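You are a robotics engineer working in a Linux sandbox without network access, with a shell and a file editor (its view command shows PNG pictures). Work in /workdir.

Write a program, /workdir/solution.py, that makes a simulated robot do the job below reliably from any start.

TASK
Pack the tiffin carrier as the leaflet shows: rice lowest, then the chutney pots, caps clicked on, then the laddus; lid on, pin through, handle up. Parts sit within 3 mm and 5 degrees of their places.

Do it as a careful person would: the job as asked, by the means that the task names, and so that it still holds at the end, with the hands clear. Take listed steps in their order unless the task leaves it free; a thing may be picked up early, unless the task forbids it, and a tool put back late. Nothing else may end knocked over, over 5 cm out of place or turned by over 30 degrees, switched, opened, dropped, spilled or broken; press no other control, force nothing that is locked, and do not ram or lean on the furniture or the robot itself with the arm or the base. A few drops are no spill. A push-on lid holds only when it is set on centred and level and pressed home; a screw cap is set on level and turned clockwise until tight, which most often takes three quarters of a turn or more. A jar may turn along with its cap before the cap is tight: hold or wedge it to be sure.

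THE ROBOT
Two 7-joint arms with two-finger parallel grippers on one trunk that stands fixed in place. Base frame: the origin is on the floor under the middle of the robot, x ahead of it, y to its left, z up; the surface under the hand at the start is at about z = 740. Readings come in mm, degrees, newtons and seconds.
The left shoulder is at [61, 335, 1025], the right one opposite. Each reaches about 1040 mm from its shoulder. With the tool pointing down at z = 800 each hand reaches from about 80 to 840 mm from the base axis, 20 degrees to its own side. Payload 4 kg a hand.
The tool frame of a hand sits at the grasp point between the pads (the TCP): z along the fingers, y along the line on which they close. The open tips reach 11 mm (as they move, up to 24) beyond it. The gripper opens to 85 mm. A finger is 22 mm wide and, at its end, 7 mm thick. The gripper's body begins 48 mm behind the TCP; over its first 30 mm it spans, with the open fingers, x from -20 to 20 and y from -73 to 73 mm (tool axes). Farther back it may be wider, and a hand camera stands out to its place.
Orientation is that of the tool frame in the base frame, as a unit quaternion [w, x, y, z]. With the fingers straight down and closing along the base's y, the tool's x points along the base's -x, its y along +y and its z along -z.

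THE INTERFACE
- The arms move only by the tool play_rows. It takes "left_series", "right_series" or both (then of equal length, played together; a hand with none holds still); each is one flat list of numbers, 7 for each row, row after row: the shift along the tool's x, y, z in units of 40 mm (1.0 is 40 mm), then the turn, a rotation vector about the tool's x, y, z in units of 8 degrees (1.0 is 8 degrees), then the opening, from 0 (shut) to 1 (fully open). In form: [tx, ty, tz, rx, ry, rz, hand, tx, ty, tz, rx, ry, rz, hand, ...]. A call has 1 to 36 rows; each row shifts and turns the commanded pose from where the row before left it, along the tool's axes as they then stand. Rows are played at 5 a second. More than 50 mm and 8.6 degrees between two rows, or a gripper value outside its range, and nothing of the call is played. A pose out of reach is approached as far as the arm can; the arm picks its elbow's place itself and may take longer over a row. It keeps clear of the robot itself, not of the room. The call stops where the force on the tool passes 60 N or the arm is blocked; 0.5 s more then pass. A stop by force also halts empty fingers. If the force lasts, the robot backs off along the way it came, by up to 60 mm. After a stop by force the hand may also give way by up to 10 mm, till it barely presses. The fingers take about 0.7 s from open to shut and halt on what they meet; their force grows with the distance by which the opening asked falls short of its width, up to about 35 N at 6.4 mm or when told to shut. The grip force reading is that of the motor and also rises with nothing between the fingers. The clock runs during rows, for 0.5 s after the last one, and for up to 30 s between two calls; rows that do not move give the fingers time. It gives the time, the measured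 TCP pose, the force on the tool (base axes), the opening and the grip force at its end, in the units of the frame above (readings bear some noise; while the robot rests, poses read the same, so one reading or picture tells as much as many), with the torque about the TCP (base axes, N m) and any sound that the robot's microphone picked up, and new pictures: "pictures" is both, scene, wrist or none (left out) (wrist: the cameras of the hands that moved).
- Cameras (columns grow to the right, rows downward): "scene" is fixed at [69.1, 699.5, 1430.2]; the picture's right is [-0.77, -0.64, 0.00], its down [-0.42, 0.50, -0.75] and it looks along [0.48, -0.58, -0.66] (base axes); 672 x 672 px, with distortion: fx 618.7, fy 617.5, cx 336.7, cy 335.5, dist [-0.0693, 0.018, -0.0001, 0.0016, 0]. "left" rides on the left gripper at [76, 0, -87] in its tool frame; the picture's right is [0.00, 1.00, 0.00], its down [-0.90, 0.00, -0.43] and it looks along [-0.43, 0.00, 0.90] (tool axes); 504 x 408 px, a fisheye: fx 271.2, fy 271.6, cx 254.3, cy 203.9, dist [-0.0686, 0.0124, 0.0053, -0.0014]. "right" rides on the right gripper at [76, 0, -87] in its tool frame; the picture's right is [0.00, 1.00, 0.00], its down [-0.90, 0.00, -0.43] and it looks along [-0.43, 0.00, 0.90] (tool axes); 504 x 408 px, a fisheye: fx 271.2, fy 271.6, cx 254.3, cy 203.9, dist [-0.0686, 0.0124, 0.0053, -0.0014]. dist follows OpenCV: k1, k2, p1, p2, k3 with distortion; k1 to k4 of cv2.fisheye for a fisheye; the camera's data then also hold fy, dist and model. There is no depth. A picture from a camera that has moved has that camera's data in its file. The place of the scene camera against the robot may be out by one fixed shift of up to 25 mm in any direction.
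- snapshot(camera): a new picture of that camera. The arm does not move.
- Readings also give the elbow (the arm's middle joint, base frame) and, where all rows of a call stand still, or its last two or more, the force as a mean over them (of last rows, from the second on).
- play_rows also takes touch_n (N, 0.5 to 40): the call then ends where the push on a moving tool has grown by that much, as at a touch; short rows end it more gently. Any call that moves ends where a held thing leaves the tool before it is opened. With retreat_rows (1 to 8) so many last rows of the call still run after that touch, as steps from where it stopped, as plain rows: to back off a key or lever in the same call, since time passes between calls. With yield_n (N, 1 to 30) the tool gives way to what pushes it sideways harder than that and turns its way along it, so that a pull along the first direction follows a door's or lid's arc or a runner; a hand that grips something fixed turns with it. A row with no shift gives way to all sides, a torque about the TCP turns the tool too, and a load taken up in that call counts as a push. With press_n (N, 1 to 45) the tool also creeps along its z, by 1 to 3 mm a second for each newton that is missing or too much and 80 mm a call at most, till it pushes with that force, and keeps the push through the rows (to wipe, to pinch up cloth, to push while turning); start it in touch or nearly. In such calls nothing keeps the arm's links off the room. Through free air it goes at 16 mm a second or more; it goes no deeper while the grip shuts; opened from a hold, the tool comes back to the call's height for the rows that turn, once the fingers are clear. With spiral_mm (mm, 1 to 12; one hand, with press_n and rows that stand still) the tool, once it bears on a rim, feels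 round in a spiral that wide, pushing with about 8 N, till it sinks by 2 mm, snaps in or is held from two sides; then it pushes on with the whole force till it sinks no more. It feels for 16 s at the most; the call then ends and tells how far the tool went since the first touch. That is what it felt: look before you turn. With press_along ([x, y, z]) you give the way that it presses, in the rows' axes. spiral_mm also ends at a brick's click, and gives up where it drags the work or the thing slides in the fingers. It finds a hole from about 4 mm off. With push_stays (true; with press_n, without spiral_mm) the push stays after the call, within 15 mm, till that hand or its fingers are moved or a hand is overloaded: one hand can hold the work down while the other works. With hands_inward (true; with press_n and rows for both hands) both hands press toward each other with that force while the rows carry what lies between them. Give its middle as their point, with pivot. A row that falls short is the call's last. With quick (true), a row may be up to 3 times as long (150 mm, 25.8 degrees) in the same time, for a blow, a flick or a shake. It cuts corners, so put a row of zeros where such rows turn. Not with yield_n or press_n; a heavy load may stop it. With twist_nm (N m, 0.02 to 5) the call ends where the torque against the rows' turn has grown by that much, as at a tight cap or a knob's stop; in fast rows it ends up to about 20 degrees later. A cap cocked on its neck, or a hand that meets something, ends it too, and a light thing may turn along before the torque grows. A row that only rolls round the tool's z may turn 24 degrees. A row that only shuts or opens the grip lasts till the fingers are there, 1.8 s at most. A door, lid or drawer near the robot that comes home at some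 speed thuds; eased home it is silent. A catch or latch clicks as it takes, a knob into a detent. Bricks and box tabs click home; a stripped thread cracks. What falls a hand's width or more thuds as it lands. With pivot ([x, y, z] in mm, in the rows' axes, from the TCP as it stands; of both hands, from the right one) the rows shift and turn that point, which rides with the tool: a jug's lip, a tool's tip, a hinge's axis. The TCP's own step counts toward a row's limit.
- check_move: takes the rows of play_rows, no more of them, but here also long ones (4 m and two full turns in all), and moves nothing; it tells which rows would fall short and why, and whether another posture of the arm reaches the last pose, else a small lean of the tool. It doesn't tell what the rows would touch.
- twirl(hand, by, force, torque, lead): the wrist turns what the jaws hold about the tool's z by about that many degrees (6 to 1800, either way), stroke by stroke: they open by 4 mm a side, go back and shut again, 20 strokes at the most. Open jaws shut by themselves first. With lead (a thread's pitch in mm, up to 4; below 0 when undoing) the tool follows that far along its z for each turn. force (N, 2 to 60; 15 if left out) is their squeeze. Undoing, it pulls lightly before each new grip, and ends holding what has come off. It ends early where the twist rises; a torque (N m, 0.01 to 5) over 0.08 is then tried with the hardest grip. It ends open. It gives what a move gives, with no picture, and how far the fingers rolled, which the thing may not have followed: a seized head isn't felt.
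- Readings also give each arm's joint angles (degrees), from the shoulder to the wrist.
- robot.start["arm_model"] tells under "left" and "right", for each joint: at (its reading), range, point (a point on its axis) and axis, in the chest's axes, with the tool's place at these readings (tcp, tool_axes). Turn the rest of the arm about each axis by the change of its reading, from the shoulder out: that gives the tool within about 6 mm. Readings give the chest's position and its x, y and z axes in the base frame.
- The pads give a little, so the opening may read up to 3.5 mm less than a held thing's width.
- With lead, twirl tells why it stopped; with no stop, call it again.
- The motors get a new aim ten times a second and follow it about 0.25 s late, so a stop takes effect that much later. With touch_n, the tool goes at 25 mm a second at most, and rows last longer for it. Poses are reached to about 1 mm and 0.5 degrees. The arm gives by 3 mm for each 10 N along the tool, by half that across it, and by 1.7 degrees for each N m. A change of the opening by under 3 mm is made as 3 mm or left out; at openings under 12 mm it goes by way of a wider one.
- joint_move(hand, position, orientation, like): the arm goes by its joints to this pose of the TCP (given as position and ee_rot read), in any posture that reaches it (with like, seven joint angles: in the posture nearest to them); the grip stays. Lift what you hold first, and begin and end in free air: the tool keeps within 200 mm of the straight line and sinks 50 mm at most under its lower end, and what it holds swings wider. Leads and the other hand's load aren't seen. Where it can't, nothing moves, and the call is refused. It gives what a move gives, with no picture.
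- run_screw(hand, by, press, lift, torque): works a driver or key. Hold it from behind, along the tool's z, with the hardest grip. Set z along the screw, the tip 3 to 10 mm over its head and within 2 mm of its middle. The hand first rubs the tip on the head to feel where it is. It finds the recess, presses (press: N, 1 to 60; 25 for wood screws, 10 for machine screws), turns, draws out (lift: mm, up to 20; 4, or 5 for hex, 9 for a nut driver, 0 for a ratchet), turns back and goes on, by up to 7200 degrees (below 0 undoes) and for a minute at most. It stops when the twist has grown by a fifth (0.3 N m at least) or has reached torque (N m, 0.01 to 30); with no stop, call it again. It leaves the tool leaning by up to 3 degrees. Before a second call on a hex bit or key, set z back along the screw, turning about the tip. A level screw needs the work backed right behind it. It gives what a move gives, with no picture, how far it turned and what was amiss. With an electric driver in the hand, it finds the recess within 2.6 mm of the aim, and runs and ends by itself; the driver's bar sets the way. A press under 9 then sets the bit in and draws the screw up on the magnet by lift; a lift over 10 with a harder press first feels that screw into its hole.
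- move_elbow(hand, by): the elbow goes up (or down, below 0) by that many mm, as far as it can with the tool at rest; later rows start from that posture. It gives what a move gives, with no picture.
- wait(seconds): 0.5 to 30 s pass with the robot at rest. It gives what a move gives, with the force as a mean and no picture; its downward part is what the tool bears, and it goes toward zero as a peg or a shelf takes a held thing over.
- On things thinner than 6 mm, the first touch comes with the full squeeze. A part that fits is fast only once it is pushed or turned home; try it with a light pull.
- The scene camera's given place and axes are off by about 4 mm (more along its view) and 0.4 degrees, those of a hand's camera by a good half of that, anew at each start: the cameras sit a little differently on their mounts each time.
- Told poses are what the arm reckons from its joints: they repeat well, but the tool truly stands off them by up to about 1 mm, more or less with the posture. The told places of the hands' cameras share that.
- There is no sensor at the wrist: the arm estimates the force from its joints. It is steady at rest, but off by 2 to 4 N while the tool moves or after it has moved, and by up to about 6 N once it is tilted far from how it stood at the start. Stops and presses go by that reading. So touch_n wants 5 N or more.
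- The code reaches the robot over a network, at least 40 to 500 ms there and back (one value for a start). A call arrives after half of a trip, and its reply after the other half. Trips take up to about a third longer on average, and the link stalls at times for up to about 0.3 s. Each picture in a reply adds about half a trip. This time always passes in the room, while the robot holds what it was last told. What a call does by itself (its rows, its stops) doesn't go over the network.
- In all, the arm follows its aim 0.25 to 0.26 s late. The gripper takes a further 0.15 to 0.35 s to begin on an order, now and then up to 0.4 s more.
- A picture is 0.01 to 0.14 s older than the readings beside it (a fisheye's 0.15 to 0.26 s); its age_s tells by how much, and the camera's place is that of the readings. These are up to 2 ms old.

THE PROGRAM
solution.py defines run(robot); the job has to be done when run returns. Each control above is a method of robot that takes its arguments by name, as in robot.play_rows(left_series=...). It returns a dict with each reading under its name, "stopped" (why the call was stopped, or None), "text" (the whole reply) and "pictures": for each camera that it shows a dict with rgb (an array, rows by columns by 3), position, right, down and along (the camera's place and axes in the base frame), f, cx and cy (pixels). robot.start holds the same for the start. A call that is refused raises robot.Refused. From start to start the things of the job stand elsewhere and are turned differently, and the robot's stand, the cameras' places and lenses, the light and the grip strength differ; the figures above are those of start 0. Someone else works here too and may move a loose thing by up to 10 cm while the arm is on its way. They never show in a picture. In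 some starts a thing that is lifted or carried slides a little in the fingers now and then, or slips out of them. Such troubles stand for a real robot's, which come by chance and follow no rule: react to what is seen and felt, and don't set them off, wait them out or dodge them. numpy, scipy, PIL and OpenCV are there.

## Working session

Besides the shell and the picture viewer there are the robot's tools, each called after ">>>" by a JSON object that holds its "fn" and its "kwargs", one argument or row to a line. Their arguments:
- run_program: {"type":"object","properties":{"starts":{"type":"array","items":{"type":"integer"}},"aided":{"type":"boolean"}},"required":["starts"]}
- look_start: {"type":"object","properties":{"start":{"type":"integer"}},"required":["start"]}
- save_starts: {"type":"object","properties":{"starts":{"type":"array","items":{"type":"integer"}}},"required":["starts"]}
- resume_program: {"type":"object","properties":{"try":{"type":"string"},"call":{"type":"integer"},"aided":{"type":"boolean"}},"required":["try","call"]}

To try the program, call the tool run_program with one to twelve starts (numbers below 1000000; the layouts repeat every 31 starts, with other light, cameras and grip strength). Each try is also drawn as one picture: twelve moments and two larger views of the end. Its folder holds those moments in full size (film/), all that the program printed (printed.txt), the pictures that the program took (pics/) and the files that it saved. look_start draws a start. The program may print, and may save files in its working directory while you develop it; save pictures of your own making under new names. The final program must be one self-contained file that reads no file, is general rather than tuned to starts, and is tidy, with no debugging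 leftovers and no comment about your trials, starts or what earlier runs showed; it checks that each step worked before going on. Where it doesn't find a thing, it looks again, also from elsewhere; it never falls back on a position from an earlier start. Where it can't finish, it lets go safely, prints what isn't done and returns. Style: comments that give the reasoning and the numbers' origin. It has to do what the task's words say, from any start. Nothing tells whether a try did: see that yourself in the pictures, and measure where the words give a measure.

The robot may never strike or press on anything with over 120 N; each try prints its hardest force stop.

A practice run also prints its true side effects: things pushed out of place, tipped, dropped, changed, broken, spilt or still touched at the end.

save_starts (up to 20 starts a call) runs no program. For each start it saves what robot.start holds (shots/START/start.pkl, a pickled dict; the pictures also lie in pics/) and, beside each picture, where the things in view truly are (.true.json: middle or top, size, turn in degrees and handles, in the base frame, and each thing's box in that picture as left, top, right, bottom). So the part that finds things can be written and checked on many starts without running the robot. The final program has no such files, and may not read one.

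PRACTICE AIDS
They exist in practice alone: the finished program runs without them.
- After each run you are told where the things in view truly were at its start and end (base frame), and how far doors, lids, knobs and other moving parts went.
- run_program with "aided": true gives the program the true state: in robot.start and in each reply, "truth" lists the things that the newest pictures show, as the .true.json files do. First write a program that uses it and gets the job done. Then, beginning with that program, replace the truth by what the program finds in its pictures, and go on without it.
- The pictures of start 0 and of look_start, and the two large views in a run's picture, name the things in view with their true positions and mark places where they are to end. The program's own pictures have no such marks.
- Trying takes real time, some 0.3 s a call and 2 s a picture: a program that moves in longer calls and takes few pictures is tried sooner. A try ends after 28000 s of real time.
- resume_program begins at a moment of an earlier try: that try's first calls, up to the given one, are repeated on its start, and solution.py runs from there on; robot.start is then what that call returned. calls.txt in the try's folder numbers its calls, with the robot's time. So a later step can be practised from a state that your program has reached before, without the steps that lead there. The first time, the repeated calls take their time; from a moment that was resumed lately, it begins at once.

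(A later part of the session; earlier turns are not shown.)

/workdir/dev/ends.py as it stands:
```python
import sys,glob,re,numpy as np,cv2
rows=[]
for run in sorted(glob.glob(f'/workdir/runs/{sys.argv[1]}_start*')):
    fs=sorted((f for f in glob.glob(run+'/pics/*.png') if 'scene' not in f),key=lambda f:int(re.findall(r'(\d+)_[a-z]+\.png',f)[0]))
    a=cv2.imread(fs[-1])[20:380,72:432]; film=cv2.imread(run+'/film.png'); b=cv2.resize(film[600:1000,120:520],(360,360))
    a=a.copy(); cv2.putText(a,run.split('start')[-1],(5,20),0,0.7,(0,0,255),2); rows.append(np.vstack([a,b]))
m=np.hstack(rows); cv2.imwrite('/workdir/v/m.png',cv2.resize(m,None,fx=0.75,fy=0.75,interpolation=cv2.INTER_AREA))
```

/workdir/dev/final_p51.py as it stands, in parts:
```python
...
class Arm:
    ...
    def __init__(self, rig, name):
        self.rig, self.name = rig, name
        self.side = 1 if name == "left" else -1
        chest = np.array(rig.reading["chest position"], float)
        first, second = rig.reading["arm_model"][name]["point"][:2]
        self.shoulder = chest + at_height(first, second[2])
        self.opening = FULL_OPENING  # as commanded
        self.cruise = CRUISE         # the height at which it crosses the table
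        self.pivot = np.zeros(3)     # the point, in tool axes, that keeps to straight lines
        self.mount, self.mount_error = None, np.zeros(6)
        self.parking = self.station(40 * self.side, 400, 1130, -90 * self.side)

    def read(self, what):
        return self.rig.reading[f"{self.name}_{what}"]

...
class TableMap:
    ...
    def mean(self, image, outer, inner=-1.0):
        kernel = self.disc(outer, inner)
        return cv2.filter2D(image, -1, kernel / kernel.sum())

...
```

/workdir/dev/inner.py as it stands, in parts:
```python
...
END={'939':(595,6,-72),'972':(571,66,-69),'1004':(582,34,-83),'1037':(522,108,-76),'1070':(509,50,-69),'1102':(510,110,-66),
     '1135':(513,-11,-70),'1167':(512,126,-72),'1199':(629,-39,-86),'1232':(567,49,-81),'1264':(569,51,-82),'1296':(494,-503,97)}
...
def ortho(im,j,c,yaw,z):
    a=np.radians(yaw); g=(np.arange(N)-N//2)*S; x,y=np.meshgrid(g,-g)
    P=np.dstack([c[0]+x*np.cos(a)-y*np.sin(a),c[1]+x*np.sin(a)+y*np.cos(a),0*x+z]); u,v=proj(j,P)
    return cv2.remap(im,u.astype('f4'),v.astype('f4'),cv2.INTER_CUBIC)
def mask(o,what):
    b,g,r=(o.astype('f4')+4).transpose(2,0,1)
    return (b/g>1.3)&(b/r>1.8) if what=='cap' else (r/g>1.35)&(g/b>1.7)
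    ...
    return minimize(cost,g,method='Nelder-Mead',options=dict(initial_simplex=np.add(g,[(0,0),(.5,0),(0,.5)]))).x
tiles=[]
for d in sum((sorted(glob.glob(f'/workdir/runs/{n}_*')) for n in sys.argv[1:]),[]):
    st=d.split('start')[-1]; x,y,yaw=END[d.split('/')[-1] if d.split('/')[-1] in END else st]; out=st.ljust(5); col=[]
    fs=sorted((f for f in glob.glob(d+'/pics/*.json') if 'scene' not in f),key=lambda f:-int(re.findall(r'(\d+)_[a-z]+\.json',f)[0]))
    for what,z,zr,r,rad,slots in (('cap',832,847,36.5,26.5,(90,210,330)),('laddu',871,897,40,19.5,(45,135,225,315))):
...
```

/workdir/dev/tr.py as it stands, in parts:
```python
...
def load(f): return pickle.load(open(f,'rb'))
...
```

View /workdir/v/m.png

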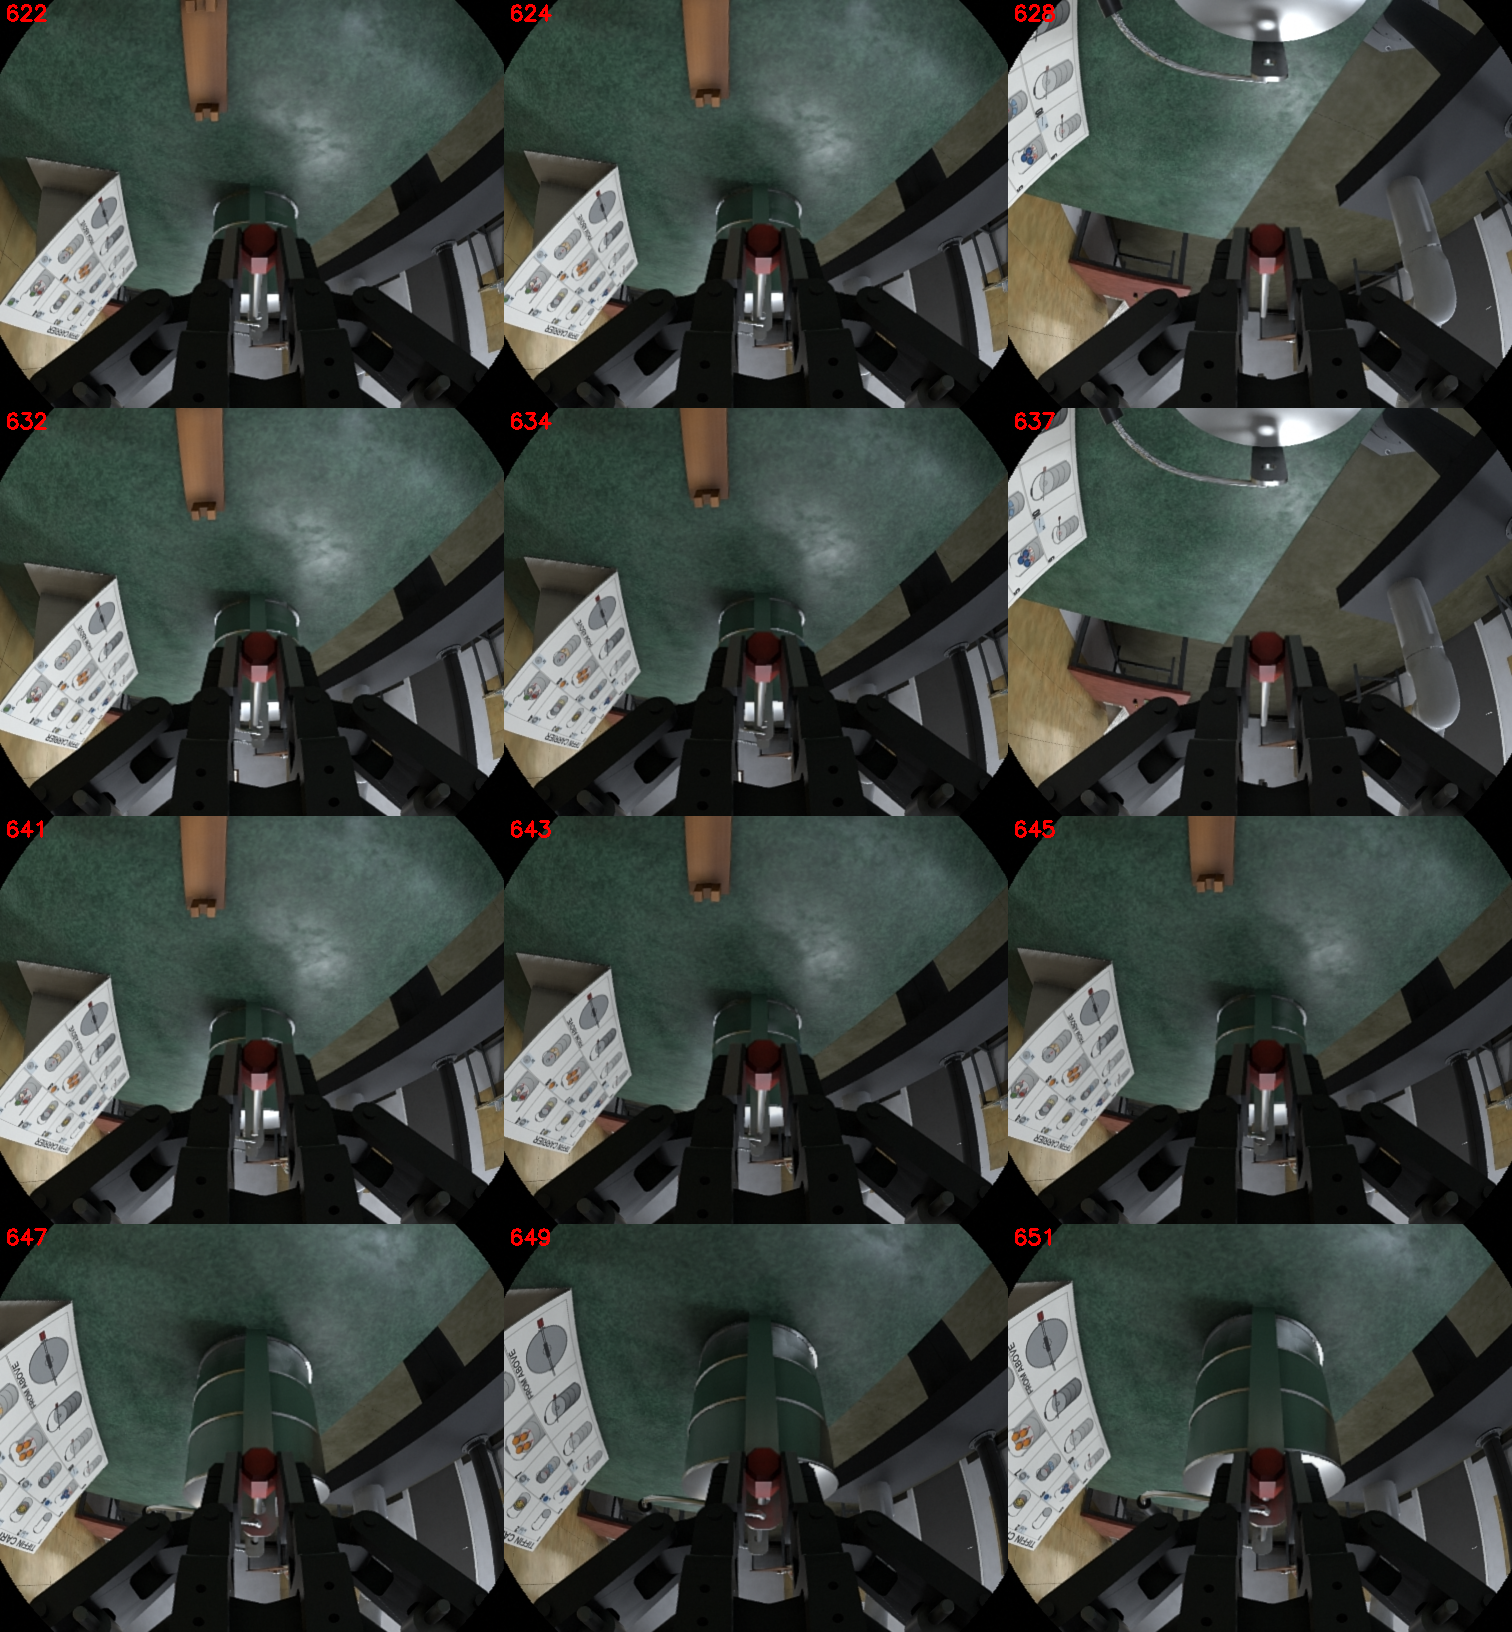

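>>> {"fn": "run_program", "kwargs": {
  "starts": [2512,2545,2578,2611,2651,2691]
}}

```text
start 2512: the program ran to its end; ended at 2248 s after 864 calls; force stops 0; side effects: none; picture: runs/077_start2512/film.png
truly, at the start (base frame, mm): tiffin frame middle [573.0, -39.0, 843.0], turned -93.0 degrees; rice tier middle [515.0, 140.0, 767.0], turned 180.0 degrees; tiffin tier middle [769.0, 151.0, 767.0], turned -77.0 degrees; tiffin tier middle [704.0, 408.0, 767.0], turned -95.0 degrees; chutney pot middle [447.0, -38.0, 755.0], turned -170.0 degrees; chutney pot middle [567.0, -329.0, 755.0], turned 81.0 degrees; chutney pot middle [524.0, -451.0, 755.0], turned 95.0 degrees; laddu middle [725.0, -98.0, 759.0], turned 90.0 degrees; laddu middle [670.0, -533.0, 759.0], turned -157.0 degrees; laddu middle [523.0, -168.0, 759.0], turned -15.0 degrees; laddu middle [740.0, -433.0, 759.0], turned -172.0 degrees; tiffin lid middle [502.0, 398.0, 755.0], turned -149.0 degrees; locking pin middle [747.0, -317.0, 746.0], turned 42.0 degrees; blue pot cap middle [608.0, -172.0, 745.0], turned -42.0 degrees; blue pot cap middle [510.0, -249.0, 745.0], turned -107.0 degrees; blue pot cap middle [427.0, -416.0, 745.0], turned 75.0 degrees
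truly, at the end (base frame, mm): tiffin frame middle [615.0, -11.0, 843.0], turned -81.0 degrees; rice tier middle [615.0, -11.0, 770.0], turned 180.0 degrees; tiffin tier middle [615.0, -11.0, 870.0], turned -74.0 degrees; tiffin tier middle [615.0, -12.0, 820.0], turned -93.0 degrees; tiffin lid middle [615.0, -12.0, 908.0], turned -152.0 degrees; locking pin middle [615.0, -10.0, 927.0], turned -81.0 degrees
the frame is no longer where it was
the right arm was stopped in row 6 (right hand): the held thing left the tool
the right arm was stopped in row 7 (right hand): the held thing left the tool
the right arm was stopped in row 6 (right hand): the held thing left the tool

start 2545: the program ran to its end; ended at 1735 s after 698 calls; force stops 0; side effects: none; picture: runs/077_start2545/film.png
truly, at the start (base frame, mm): tiffin frame middle [649.0, -23.0, 843.0], turned 157.0 degrees; rice tier middle [509.0, 176.0, 767.0], turned -89.0 degrees; tiffin tier middle [672.0, 165.0, 767.0], turned -89.0 degrees; tiffin tier middle [688.0, 336.0, 767.0], turned -100.0 degrees; chutney pot middle [480.0, 40.0, 755.0], turned -127.0 degrees; chutney pot middle [478.0, -95.0, 755.0], turned -27.0 degrees; chutney pot middle [481.0, -177.0, 755.0], turned 93.0 degrees; laddu middle [718.0, -511.0, 759.0], turned 173.0 degrees; laddu middle [632.0, -164.0, 759.0], turned 66.0 degrees; laddu middle [803.0, -239.0, 759.0], turned 86.0 degrees; laddu middle [463.0, -424.0, 759.0], turned -38.0 degrees; tiffin lid middle [500.0, 419.0, 755.0], turned -106.0 degrees; locking pin middle [551.0, -411.0, 746.0], turned -107.0 degrees; blue pot cap middle [816.0, -313.0, 745.0], turned -123.0 degrees; blue pot cap middle [526.0, -294.0, 745.0], turned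 -148.0 degrees; blue pot cap middle [607.0, -393.0, 745.0], turned -113.0 degrees
truly, at the end (base frame, mm): tiffin frame middle [616.0, -24.0, 843.0], turned -83.0 degrees; rice tier middle [616.0, -24.0, 770.0], turned -102.0 degrees; tiffin tier middle [616.0, -23.0, 870.0], turned -89.0 degrees; tiffin tier middle [617.0, -23.0, 820.0], turned -100.0 degrees; tiffin lid middle [616.0, -24.0, 908.0], turned -112.0 degrees; locking pin middle [615.0, -24.0, 927.0], turned -84.0 degrees
the cap is no longer where it was

start 2578: the program ran to its end; ended at 2074 s after 789 calls; force stops 0; side effects: none; picture: runs/077_start2578/film.png
truly, at the start (base frame, mm): tiffin frame middle [558.0, -32.0, 843.0], turned -97.0 degrees; rice tier middle [479.0, 235.0, 767.0], turned -107.0 degrees; tiffin tier middle [678.0, 148.0, 767.0], turned -93.0 degrees; tiffin tier middle [686.0, 381.0, 767.0], turned -90.0 degrees; chutney pot middle [826.0, 11.0, 755.0], turned -94.0 degrees; chutney pot middle [546.0, -164.0, 755.0], turned 35.0 degrees; chutney pot middle [425.0, -449.0, 755.0], turned -8.0 degrees; laddu middle [429.0, 46.0, 759.0], turned 118.0 degrees; laddu middle [679.0, 22.0, 759.0], turned 175.0 degrees; laddu middle [428.0, -135.0, 759.0], turned 137.0 degrees; laddu middle [628.0, -415.0, 759.0], turned 25.0 degrees; tiffin lid middle [519.0, 471.0, 755.0], turned 2.0 degrees; locking pin middle [730.0, -303.0, 746.0], turned -87.0 degrees; blue pot cap middle [531.0, -491.0, 745.0], turned -115.0 degrees; blue pot cap middle [440.0, -281.0, 745.0], turned -85.0 degrees; blue pot cap middle [537.0, -332.0, 745.0], turned 103.0 degrees
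truly, at the end (base frame, mm): tiffin frame middle [558.0, -41.0, 843.0], turned -75.0 degrees; rice tier middle [557.0, -40.0, 770.0], turned -159.0 degrees; tiffin tier middle [559.0, -39.0, 820.0], turned -97.0 degrees; tiffin tier middle [560.0, -40.0, 870.0], turned -88.0 degrees; tiffin lid middle [559.0, -41.0, 908.0], turned 7.0 degrees; locking pin middle [557.0, -41.0, 927.0], turned -75.0 degrees
truly, parts that move: tiffin handle turns from -100 (shut) to 0 (open) degrees: -100 at the start, -100 to -0.5 on the way, -0.5 at the end
the frame is no longer where it was
the right arm was stopped in row 9 (right hand): the held thing left the tool
the left arm was stopped in row 21 (left hand): the held thing left the tool

start 2611: the program ran to its end; ended at 1780 s after 738 calls; force stops 0; side effects: none; picture: runs/077_start2611/film.png
truly, at the start (base frame, mm): tiffin frame middle [543.0, 18.0, 843.0], turned -89.0 degrees; rice tier middle [468.0, 183.0, 767.0], turned -88.0 degrees; tiffin tier middle [702.0, 150.0, 767.0], turned -88.0 degrees; tiffin tier middle [674.0, 396.0, 767.0], turned -117.0 degrees; chutney pot middle [469.0, -461.0, 755.0], turned 99.0 degrees; chutney pot middle [712.0, -65.0, 755.0], turned 111.0 degrees; chutney pot middle [536.0, -264.0, 755.0], turned -176.0 degrees; laddu middle [807.0, -84.0, 759.0], turned 152.0 degrees; laddu middle [394.0, -403.0, 759.0], turned 115.0 degrees; laddu middle [413.0, 21.0, 759.0], turned 99.0 degrees; laddu middle [799.0, -226.0, 759.0], turned 55.0 degrees; tiffin lid middle [482.0, 369.0, 755.0], turned -86.0 degrees; locking pin middle [573.0, -391.0, 746.0], turned 173.0 degrees; blue pot cap middle [521.0, -162.0, 745.0], turned -93.0 degrees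; blue pot cap middle [445.0, -317.0, 745.0], turned 109.0 degrees; blue pot cap middle [590.0, -542.0, 745.0], turned 80.0 degrees
truly, at the end (base frame, mm): tiffin frame middle [569.0, -10.0, 843.0], turned -79.0 degrees; tiffin lid middle [569.0, -9.0, 908.0], turned -89.0 degrees; locking pin middle [568.0, -10.0, 927.0], turned -79.0 degrees
the green pot is no longer where it was
the left arm was stopped in row 11 (left hand): the held thing left the tool

start 2651: the program ran to its end; ended at 1608 s after 667 calls; force stops 0; side effects: none; picture: runs/077_start2651/film.png
truly, at the start (base frame, mm): tiffin frame middle [519.0, 59.0, 843.0], turned -70.0 degrees; rice tier middle [454.0, 268.0, 767.0], turned -137.0 degrees; tiffin tier middle [645.0, 270.0, 767.0], turned -84.0 degrees; tiffin tier middle [667.0, 453.0, 767.0], turned -100.0 degrees; chutney pot middle [702.0, -223.0, 755.0], turned -49.0 degrees; chutney pot middle [657.0, 76.0, 755.0], turned -163.0 degrees; chutney pot middle [478.0, -111.0, 755.0], turned 34.0 degrees; laddu middle [500.0, -201.0, 759.0], turned -53.0 degrees; laddu middle [564.0, -374.0, 759.0], turned 15.0 degrees; laddu middle [590.0, -97.0, 759.0], turned -96.0 degrees; laddu middle [658.0, -308.0, 759.0], turned 83.0 degrees; tiffin lid middle [428.0, 546.0, 755.0], turned -168.0 degrees; locking pin middle [780.0, 13.0, 746.0], turned 55.0 degrees; blue pot cap middle [600.0, -224.0, 745.0], turned 110.0 degrees; blue pot cap middle [469.0, -286.0, 745.0], turned 34.0 degrees; blue pot cap middle [461.0, -404.0, 745.0], turned -3.0 degrees
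truly, at the end (base frame, mm): tiffin frame middle [496.0, 64.0, 843.0], turned -71.0 degrees; rice tier middle [497.0, 65.0, 770.0], turned 175.0 degrees; tiffin tier middle [497.0, 65.0, 870.0], turned -78.0 degrees; tiffin tier middle [496.0, 65.0, 820.0], turned -94.0 degrees; tiffin lid middle [495.0, 65.0, 908.0], turned -172.0 degrees; locking pin middle [495.0, 65.0, 927.0], turned -71.0 degrees
not found: lid

start 2691: the program ran to its end; ended at 1336 s after 586 calls; force stops 0; side effects: none; picture: runs/077_start2691/film.png
truly, at the start (base frame, mm): tiffin frame middle [493.0, -507.0, 843.0], turned 26.0 degrees; rice tier middle [539.0, -266.0, 767.0], turned -133.0 degrees; tiffin tier middle [664.0, -398.0, 767.0], turned -148.0 degrees; tiffin tier middle [837.0, -277.0, 767.0], turned -126.0 degrees; chutney pot middle [612.0, -609.0, 755.0], turned -1.0 degrees; chutney pot middle [148.0, -733.0, 755.0], turned 80.0 degrees; chutney pot middle [341.0, -428.0, 755.0], turned -167.0 degrees; laddu middle [295.0, -651.0, 759.0], turned 150.0 degrees; laddu middle [203.0, -678.0, 759.0], turned -140.0 degrees; laddu middle [561.0, -769.0, 759.0], turned -28.0 degrees; laddu middle [219.0, -793.0, 759.0], turned -172.0 degrees; tiffin lid middle [683.0, -145.0, 755.0], turned -142.0 degrees; locking pin middle [366.0, -698.0, 762.0], turned -128.0 degrees; blue pot cap middle [430.0, -365.0, 745.0], turned -77.0 degrees; blue pot cap middle [95.0, -666.0, 745.0], turned 169.0 degrees; blue pot cap middle [232.0, -553.0, 745.0], turned 119.0 degrees
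truly, at the end (base frame, mm): tiffin frame middle [494.0, -503.0, 843.0], turned 96.0 degrees; rice tier middle [494.0, -504.0, 770.0], turned -133.0 degrees; tiffin tier middle [494.0, -504.0, 870.0], turned -148.0 degrees; tiffin tier middle [495.0, -504.0, 820.0], turned 76.0 degrees; tiffin lid middle [493.0, -503.0, 908.0], turned 164.0 degrees; locking pin middle [493.0, -503.0, 927.0], turned 97.0 degrees; tiffin handle middle [493.0, -503.0, 1025.0], turned to -0.4 degrees (shut -100.0, open 0.0); pin rest middle [366.0, -698.0, 752.0], turned -128.0 degrees
truly, parts that move: tiffin handle turns from -100 (shut) to 0 (open) degrees: -0.4 at the start, -0.4 to -0.4 on the way, -0.4 at the end
```

```bash
cd /workdir/dev; python3 ends.py 077; cp ../v/m.png ../v/ends077.png; for d in ../runs/077_*; do echo $d; cat $d/printed.txt | tail -8; done; python3 - <<'E'
import json
d=json.load(open('end_more.json'))
d.update({'2512':[615,-11,-81],'2545':[616,-24,-83],'2578':[558,-41,-75],'2611':[569,-10,-79],'2651':[496,64,-71],'2691':[494,-503,96]})
json.dump(d,open('end_more.json','w'))
E
python3 inner.py 077
```

```text
../runs/077_start2512
the frame is no longer where it was
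the right arm was stopped in row 6 (right hand): the held thing left the tool
the right arm was stopped in row 7 (right hand): the held thing left the tool
the right arm was stopped in row 6 (right hand): the held thing left the tool
../runs/077_start2545
the cap is no longer where it was
../runs/077_start2578
the frame is no longer where it was
the right arm was stopped in row 9 (right hand): the held thing left the tool
the left arm was stopped in row 21 (left hand): the held thing left the tool
../runs/077_start2611
the green pot is no longer where it was
the left arm was stopped in row 11 (left hand): the held thing left the tool
../runs/077_start2651
not found: lid
../runs/077_start2691
2512  | caps pic  452_left 0.0 0.4 1.0 | laddus pic 816_right 0.2 1.3 0.6 1.0
2545  | caps pic 511_right 0.5 1.2 1.3 | laddus pic 674_right 1.3 0.9 0.4 0.2
2578  | caps pic 491_right 0.6 0.8 1.0 | laddus pic 749_right 1.7 1.1 0.6 2.0
2611  | caps pic  449_left 0.6 0.9 1.3 | laddus pic  699_left 1.2 1.2 1.2 1.0
2651  | caps pic  417_left 1.5 1.7 2.6 | laddus pic 605_right 0.2 1.3 1.1 0.7
2691  | caps pic 416_right 0.5 0.5 0.4 | laddus pic 552_right 0.4 0.4 1.6 0.6
```

View /workdir/v/ends077.png

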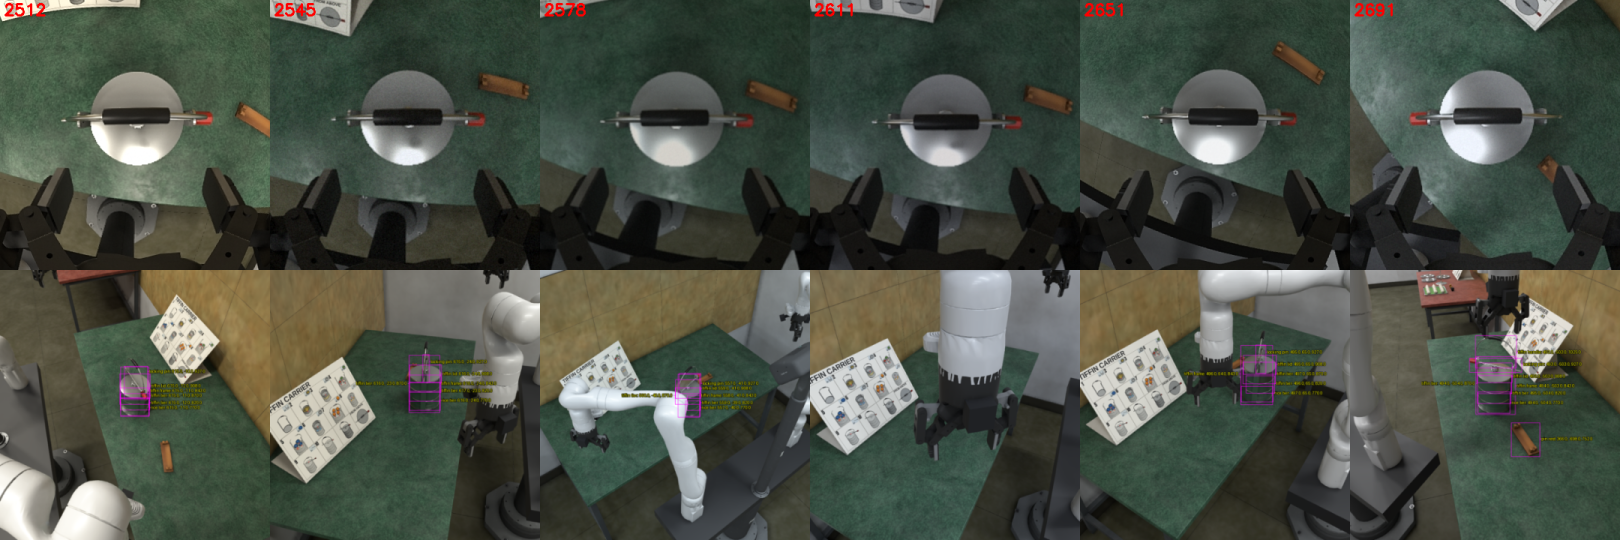

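View /workdir/v/m.png

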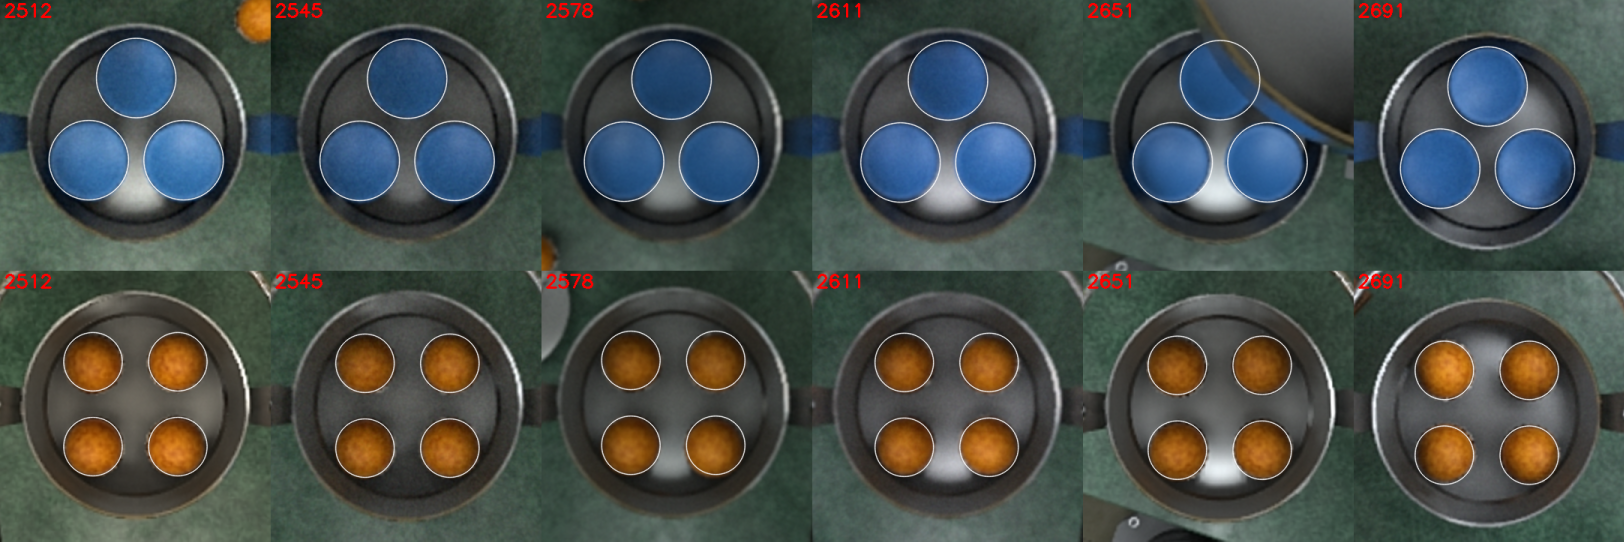

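```bash
cd /workdir/dev; cat > potcol.py <<'E'
import json,glob,re,sys,numpy as np,cv2
src=open('inner.py').read().split('tiles=[]')[0]; exec(src)
tiles=[]
for d in sum((sorted(glob.glob(f'/workdir/runs/{n}_*')) for n in sys.argv[1:]),[]):
    st=d.split('start')[-1]; x,y,yaw=END[st]; best=None
    fs=sorted((f for f in glob.glob(d+'/pics/*.json') if 'scene' not in f),key=lambda f:int(re.findall(r'(\d+)_[a-z]+\.json',f)[0]))
    for f in fs:
        j=json.load(open(f)); p=j['position']
        if p[2]<1116 or np.hypot(p[0]-x,p[1]-y)>22 or j['along'][2]>-0.95: continue
        o=ortho(cv2.imread(f[:-4]+'png'),j,(x,y),yaw,825); m=mask(o,'cap')
        P=[36.5*np.array([np.cos(np.radians(s)),np.sin(np.radians(s))]) for s in (90,210,330)]
        if any(m[int(N//2-q[1]/S)-14:int(N//2-q[1]/S)+14,int(N//2+q[0]/S)-14:int(N//2+q[0]/S)+14].mean()>0.6 for q in P): break
        if j['along'][2]<-0.99: best=o
    o=np.ascontiguousarray(best); cv2.putText(o,st,(5,22),0,0.8,(0,0,255),2); tiles.append(o)
m=np.vstack([np.hstack(tiles[i:i+6]) for i in range(0,len(tiles),6)]); cv2.imwrite('/workdir/v/m.png',cv2.resize(m,None,fx=.7,fy=.7,interpolation=cv2.INTER_AREA))
E
python3 potcol.py 076 077; cd /workdir; cmp solution.py dev/final_p51.py && echo same; grep -n -i "open(\|pickle\|truth\|imwrite\|\.save\|debug\|trial\|earlier run\|start [0-9]\|TODO:" solution.py; grep -n "^import\|^from\|print(" solution.py; sed -n 1,40p solution.py; grep -c "left the tool" runs/07[67]_*/printed.txt; grep -c "slid in" runs/07[67]_*/printed.txt
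```

```text
same
2518:                while self.todo:
7:from collections import Counter, namedtuple
8:from contextlib import suppress
9:from copy import copy
10:from functools import cached_property, lru_cache, partial
11:from itertools import chain, combinations, groupby, islice, product
13:import cv2
14:import numpy as np
15:from scipy.ndimage import gaussian_filter1d, uniform_filter
16:from scipy.optimize import least_squares
17:from scipy.spatial.distance import cdist
18:from scipy.spatial.transform import Rotation
2474:                print(slip)
2502:                print(trouble)
2522:                print(trouble)
2533:        print(trouble)
2535:        print("Not done:", ", ".join([STEPS[number].name for number in job.todo] + ["handle"]))
"""Packs the tiffin carrier in the leaflet's order.

Lengths are in mm, angles in degrees. "Frame axes" have their origin on the
table under the middle of the carrier's frame, x through the two uprights and
y towards the side on which the handle lies folded.
"""
from collections import Counter, namedtuple
from contextlib import suppress
from copy import copy
from functools import cached_property, lru_cache, partial
from itertools import chain, combinations, groupby, islice, product

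import cv2
import numpy as np
from scipy.ndimage import gaussian_filter1d, uniform_filter
from scipy.optimize import least_squares
from scipy.spatial.distance import cdist
from scipy.spatial.transform import Rotation

TABLE = 740.0
X, Y, Z = np.eye(3)


class Trouble(Exception):
    """A step could not be done."""


class Slip(Trouble):
    """A held thing has left the fingers."""


class OutOfReach(Trouble):
    """The arm has gone as far as it can, which is short of its goal."""


# ---------------------------------------------------------------- geometry

def unit(v):
    v = np.asarray(v, float)
    return v / (np.linalg.norm(v, axis=-1, keepdims=True) + 1e-12)
runs/076_start2342/printed.txt:1
runs/076_start2378/printed.txt:0
runs/076_start2387/printed.txt:0
runs/076_start2420/printed.txt:0
runs/076_start2453/printed.txt:0
runs/076_start2486/printed.txt:4
runs/077_start2512/printed.txt:3
runs/077_start2545/printed.txt:0
runs/077_start2578/printed.txt:2
runs/077_start2611/printed.txt:1
runs/077_start2651/printed.txt:0
runs/077_start2691/printed.txt:0
runs/076_start2342/printed.txt:1
runs/076_start2378/printed.txt:0
runs/076_start2387/printed.txt:0
runs/076_start2420/printed.txt:0
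runs/076_start2453/printed.txt:0
runs/076_start2486/printed.txt:2
runs/077_start2512/printed.txt:0
runs/077_start2545/printed.txt:0
runs/077_start2578/printed.txt:0
runs/077_start2611/printed.txt:0
runs/077_start2651/printed.txt:0
runs/077_start2691/printed.txt:0
```

View /workdir/v/m.png

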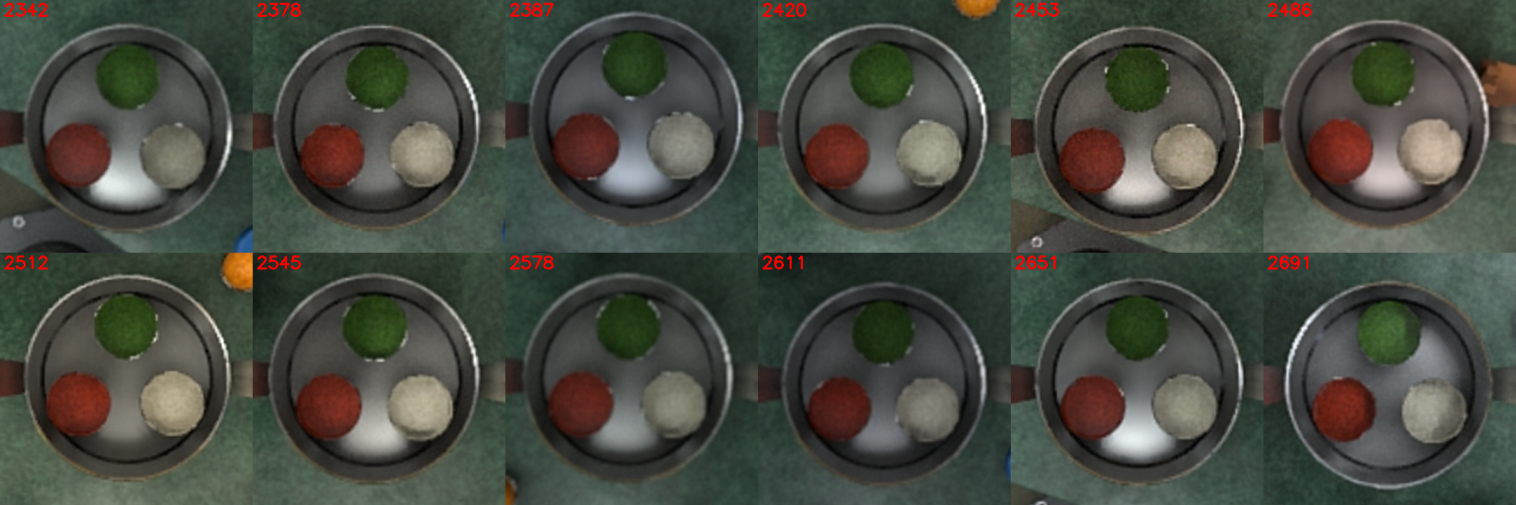

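```bash
cd /workdir/dev; python3 - <<'E'
import json,glob,re,numpy as np
for d in sorted(glob.glob('/workdir/runs/07[67]_*')):
    fs=sorted((f for f in glob.glob(d+'/pics/*.json') if 'scene' not in f),key=lambda f:int(re.findall(r'(\d+)_[a-z]+\.json',f)[0]))[-45:]
    s=''
    for f in fs:
        z=json.load(open(f))['position'][2]
        s+='p' if 980<z<990 else '.'
    print(d[-4:],s,'approaches',len(re.findall('p{2,}',s)))
E
```

```text
2342 ............p......................pppppp.... approaches 1
2378 ..................................pppppp..... approaches 1
2387 .............................pp.pp.pppppp.... approaches 3
2420 ...................................pppppp.... approaches 1
2453 ..................................pppppp..... approaches 1
2486 ..................................pppppp..... approaches 1
2512 ..................................pppppp..... approaches 1
2545 ...................................pppppp.... approaches 1
2578 ...................................pppppp.... approaches 1
2611 ...................................pppppp.... approaches 1
2651 ...................................pppppp.... approaches 1
2691 ..................................pppppp..... approaches 1
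```

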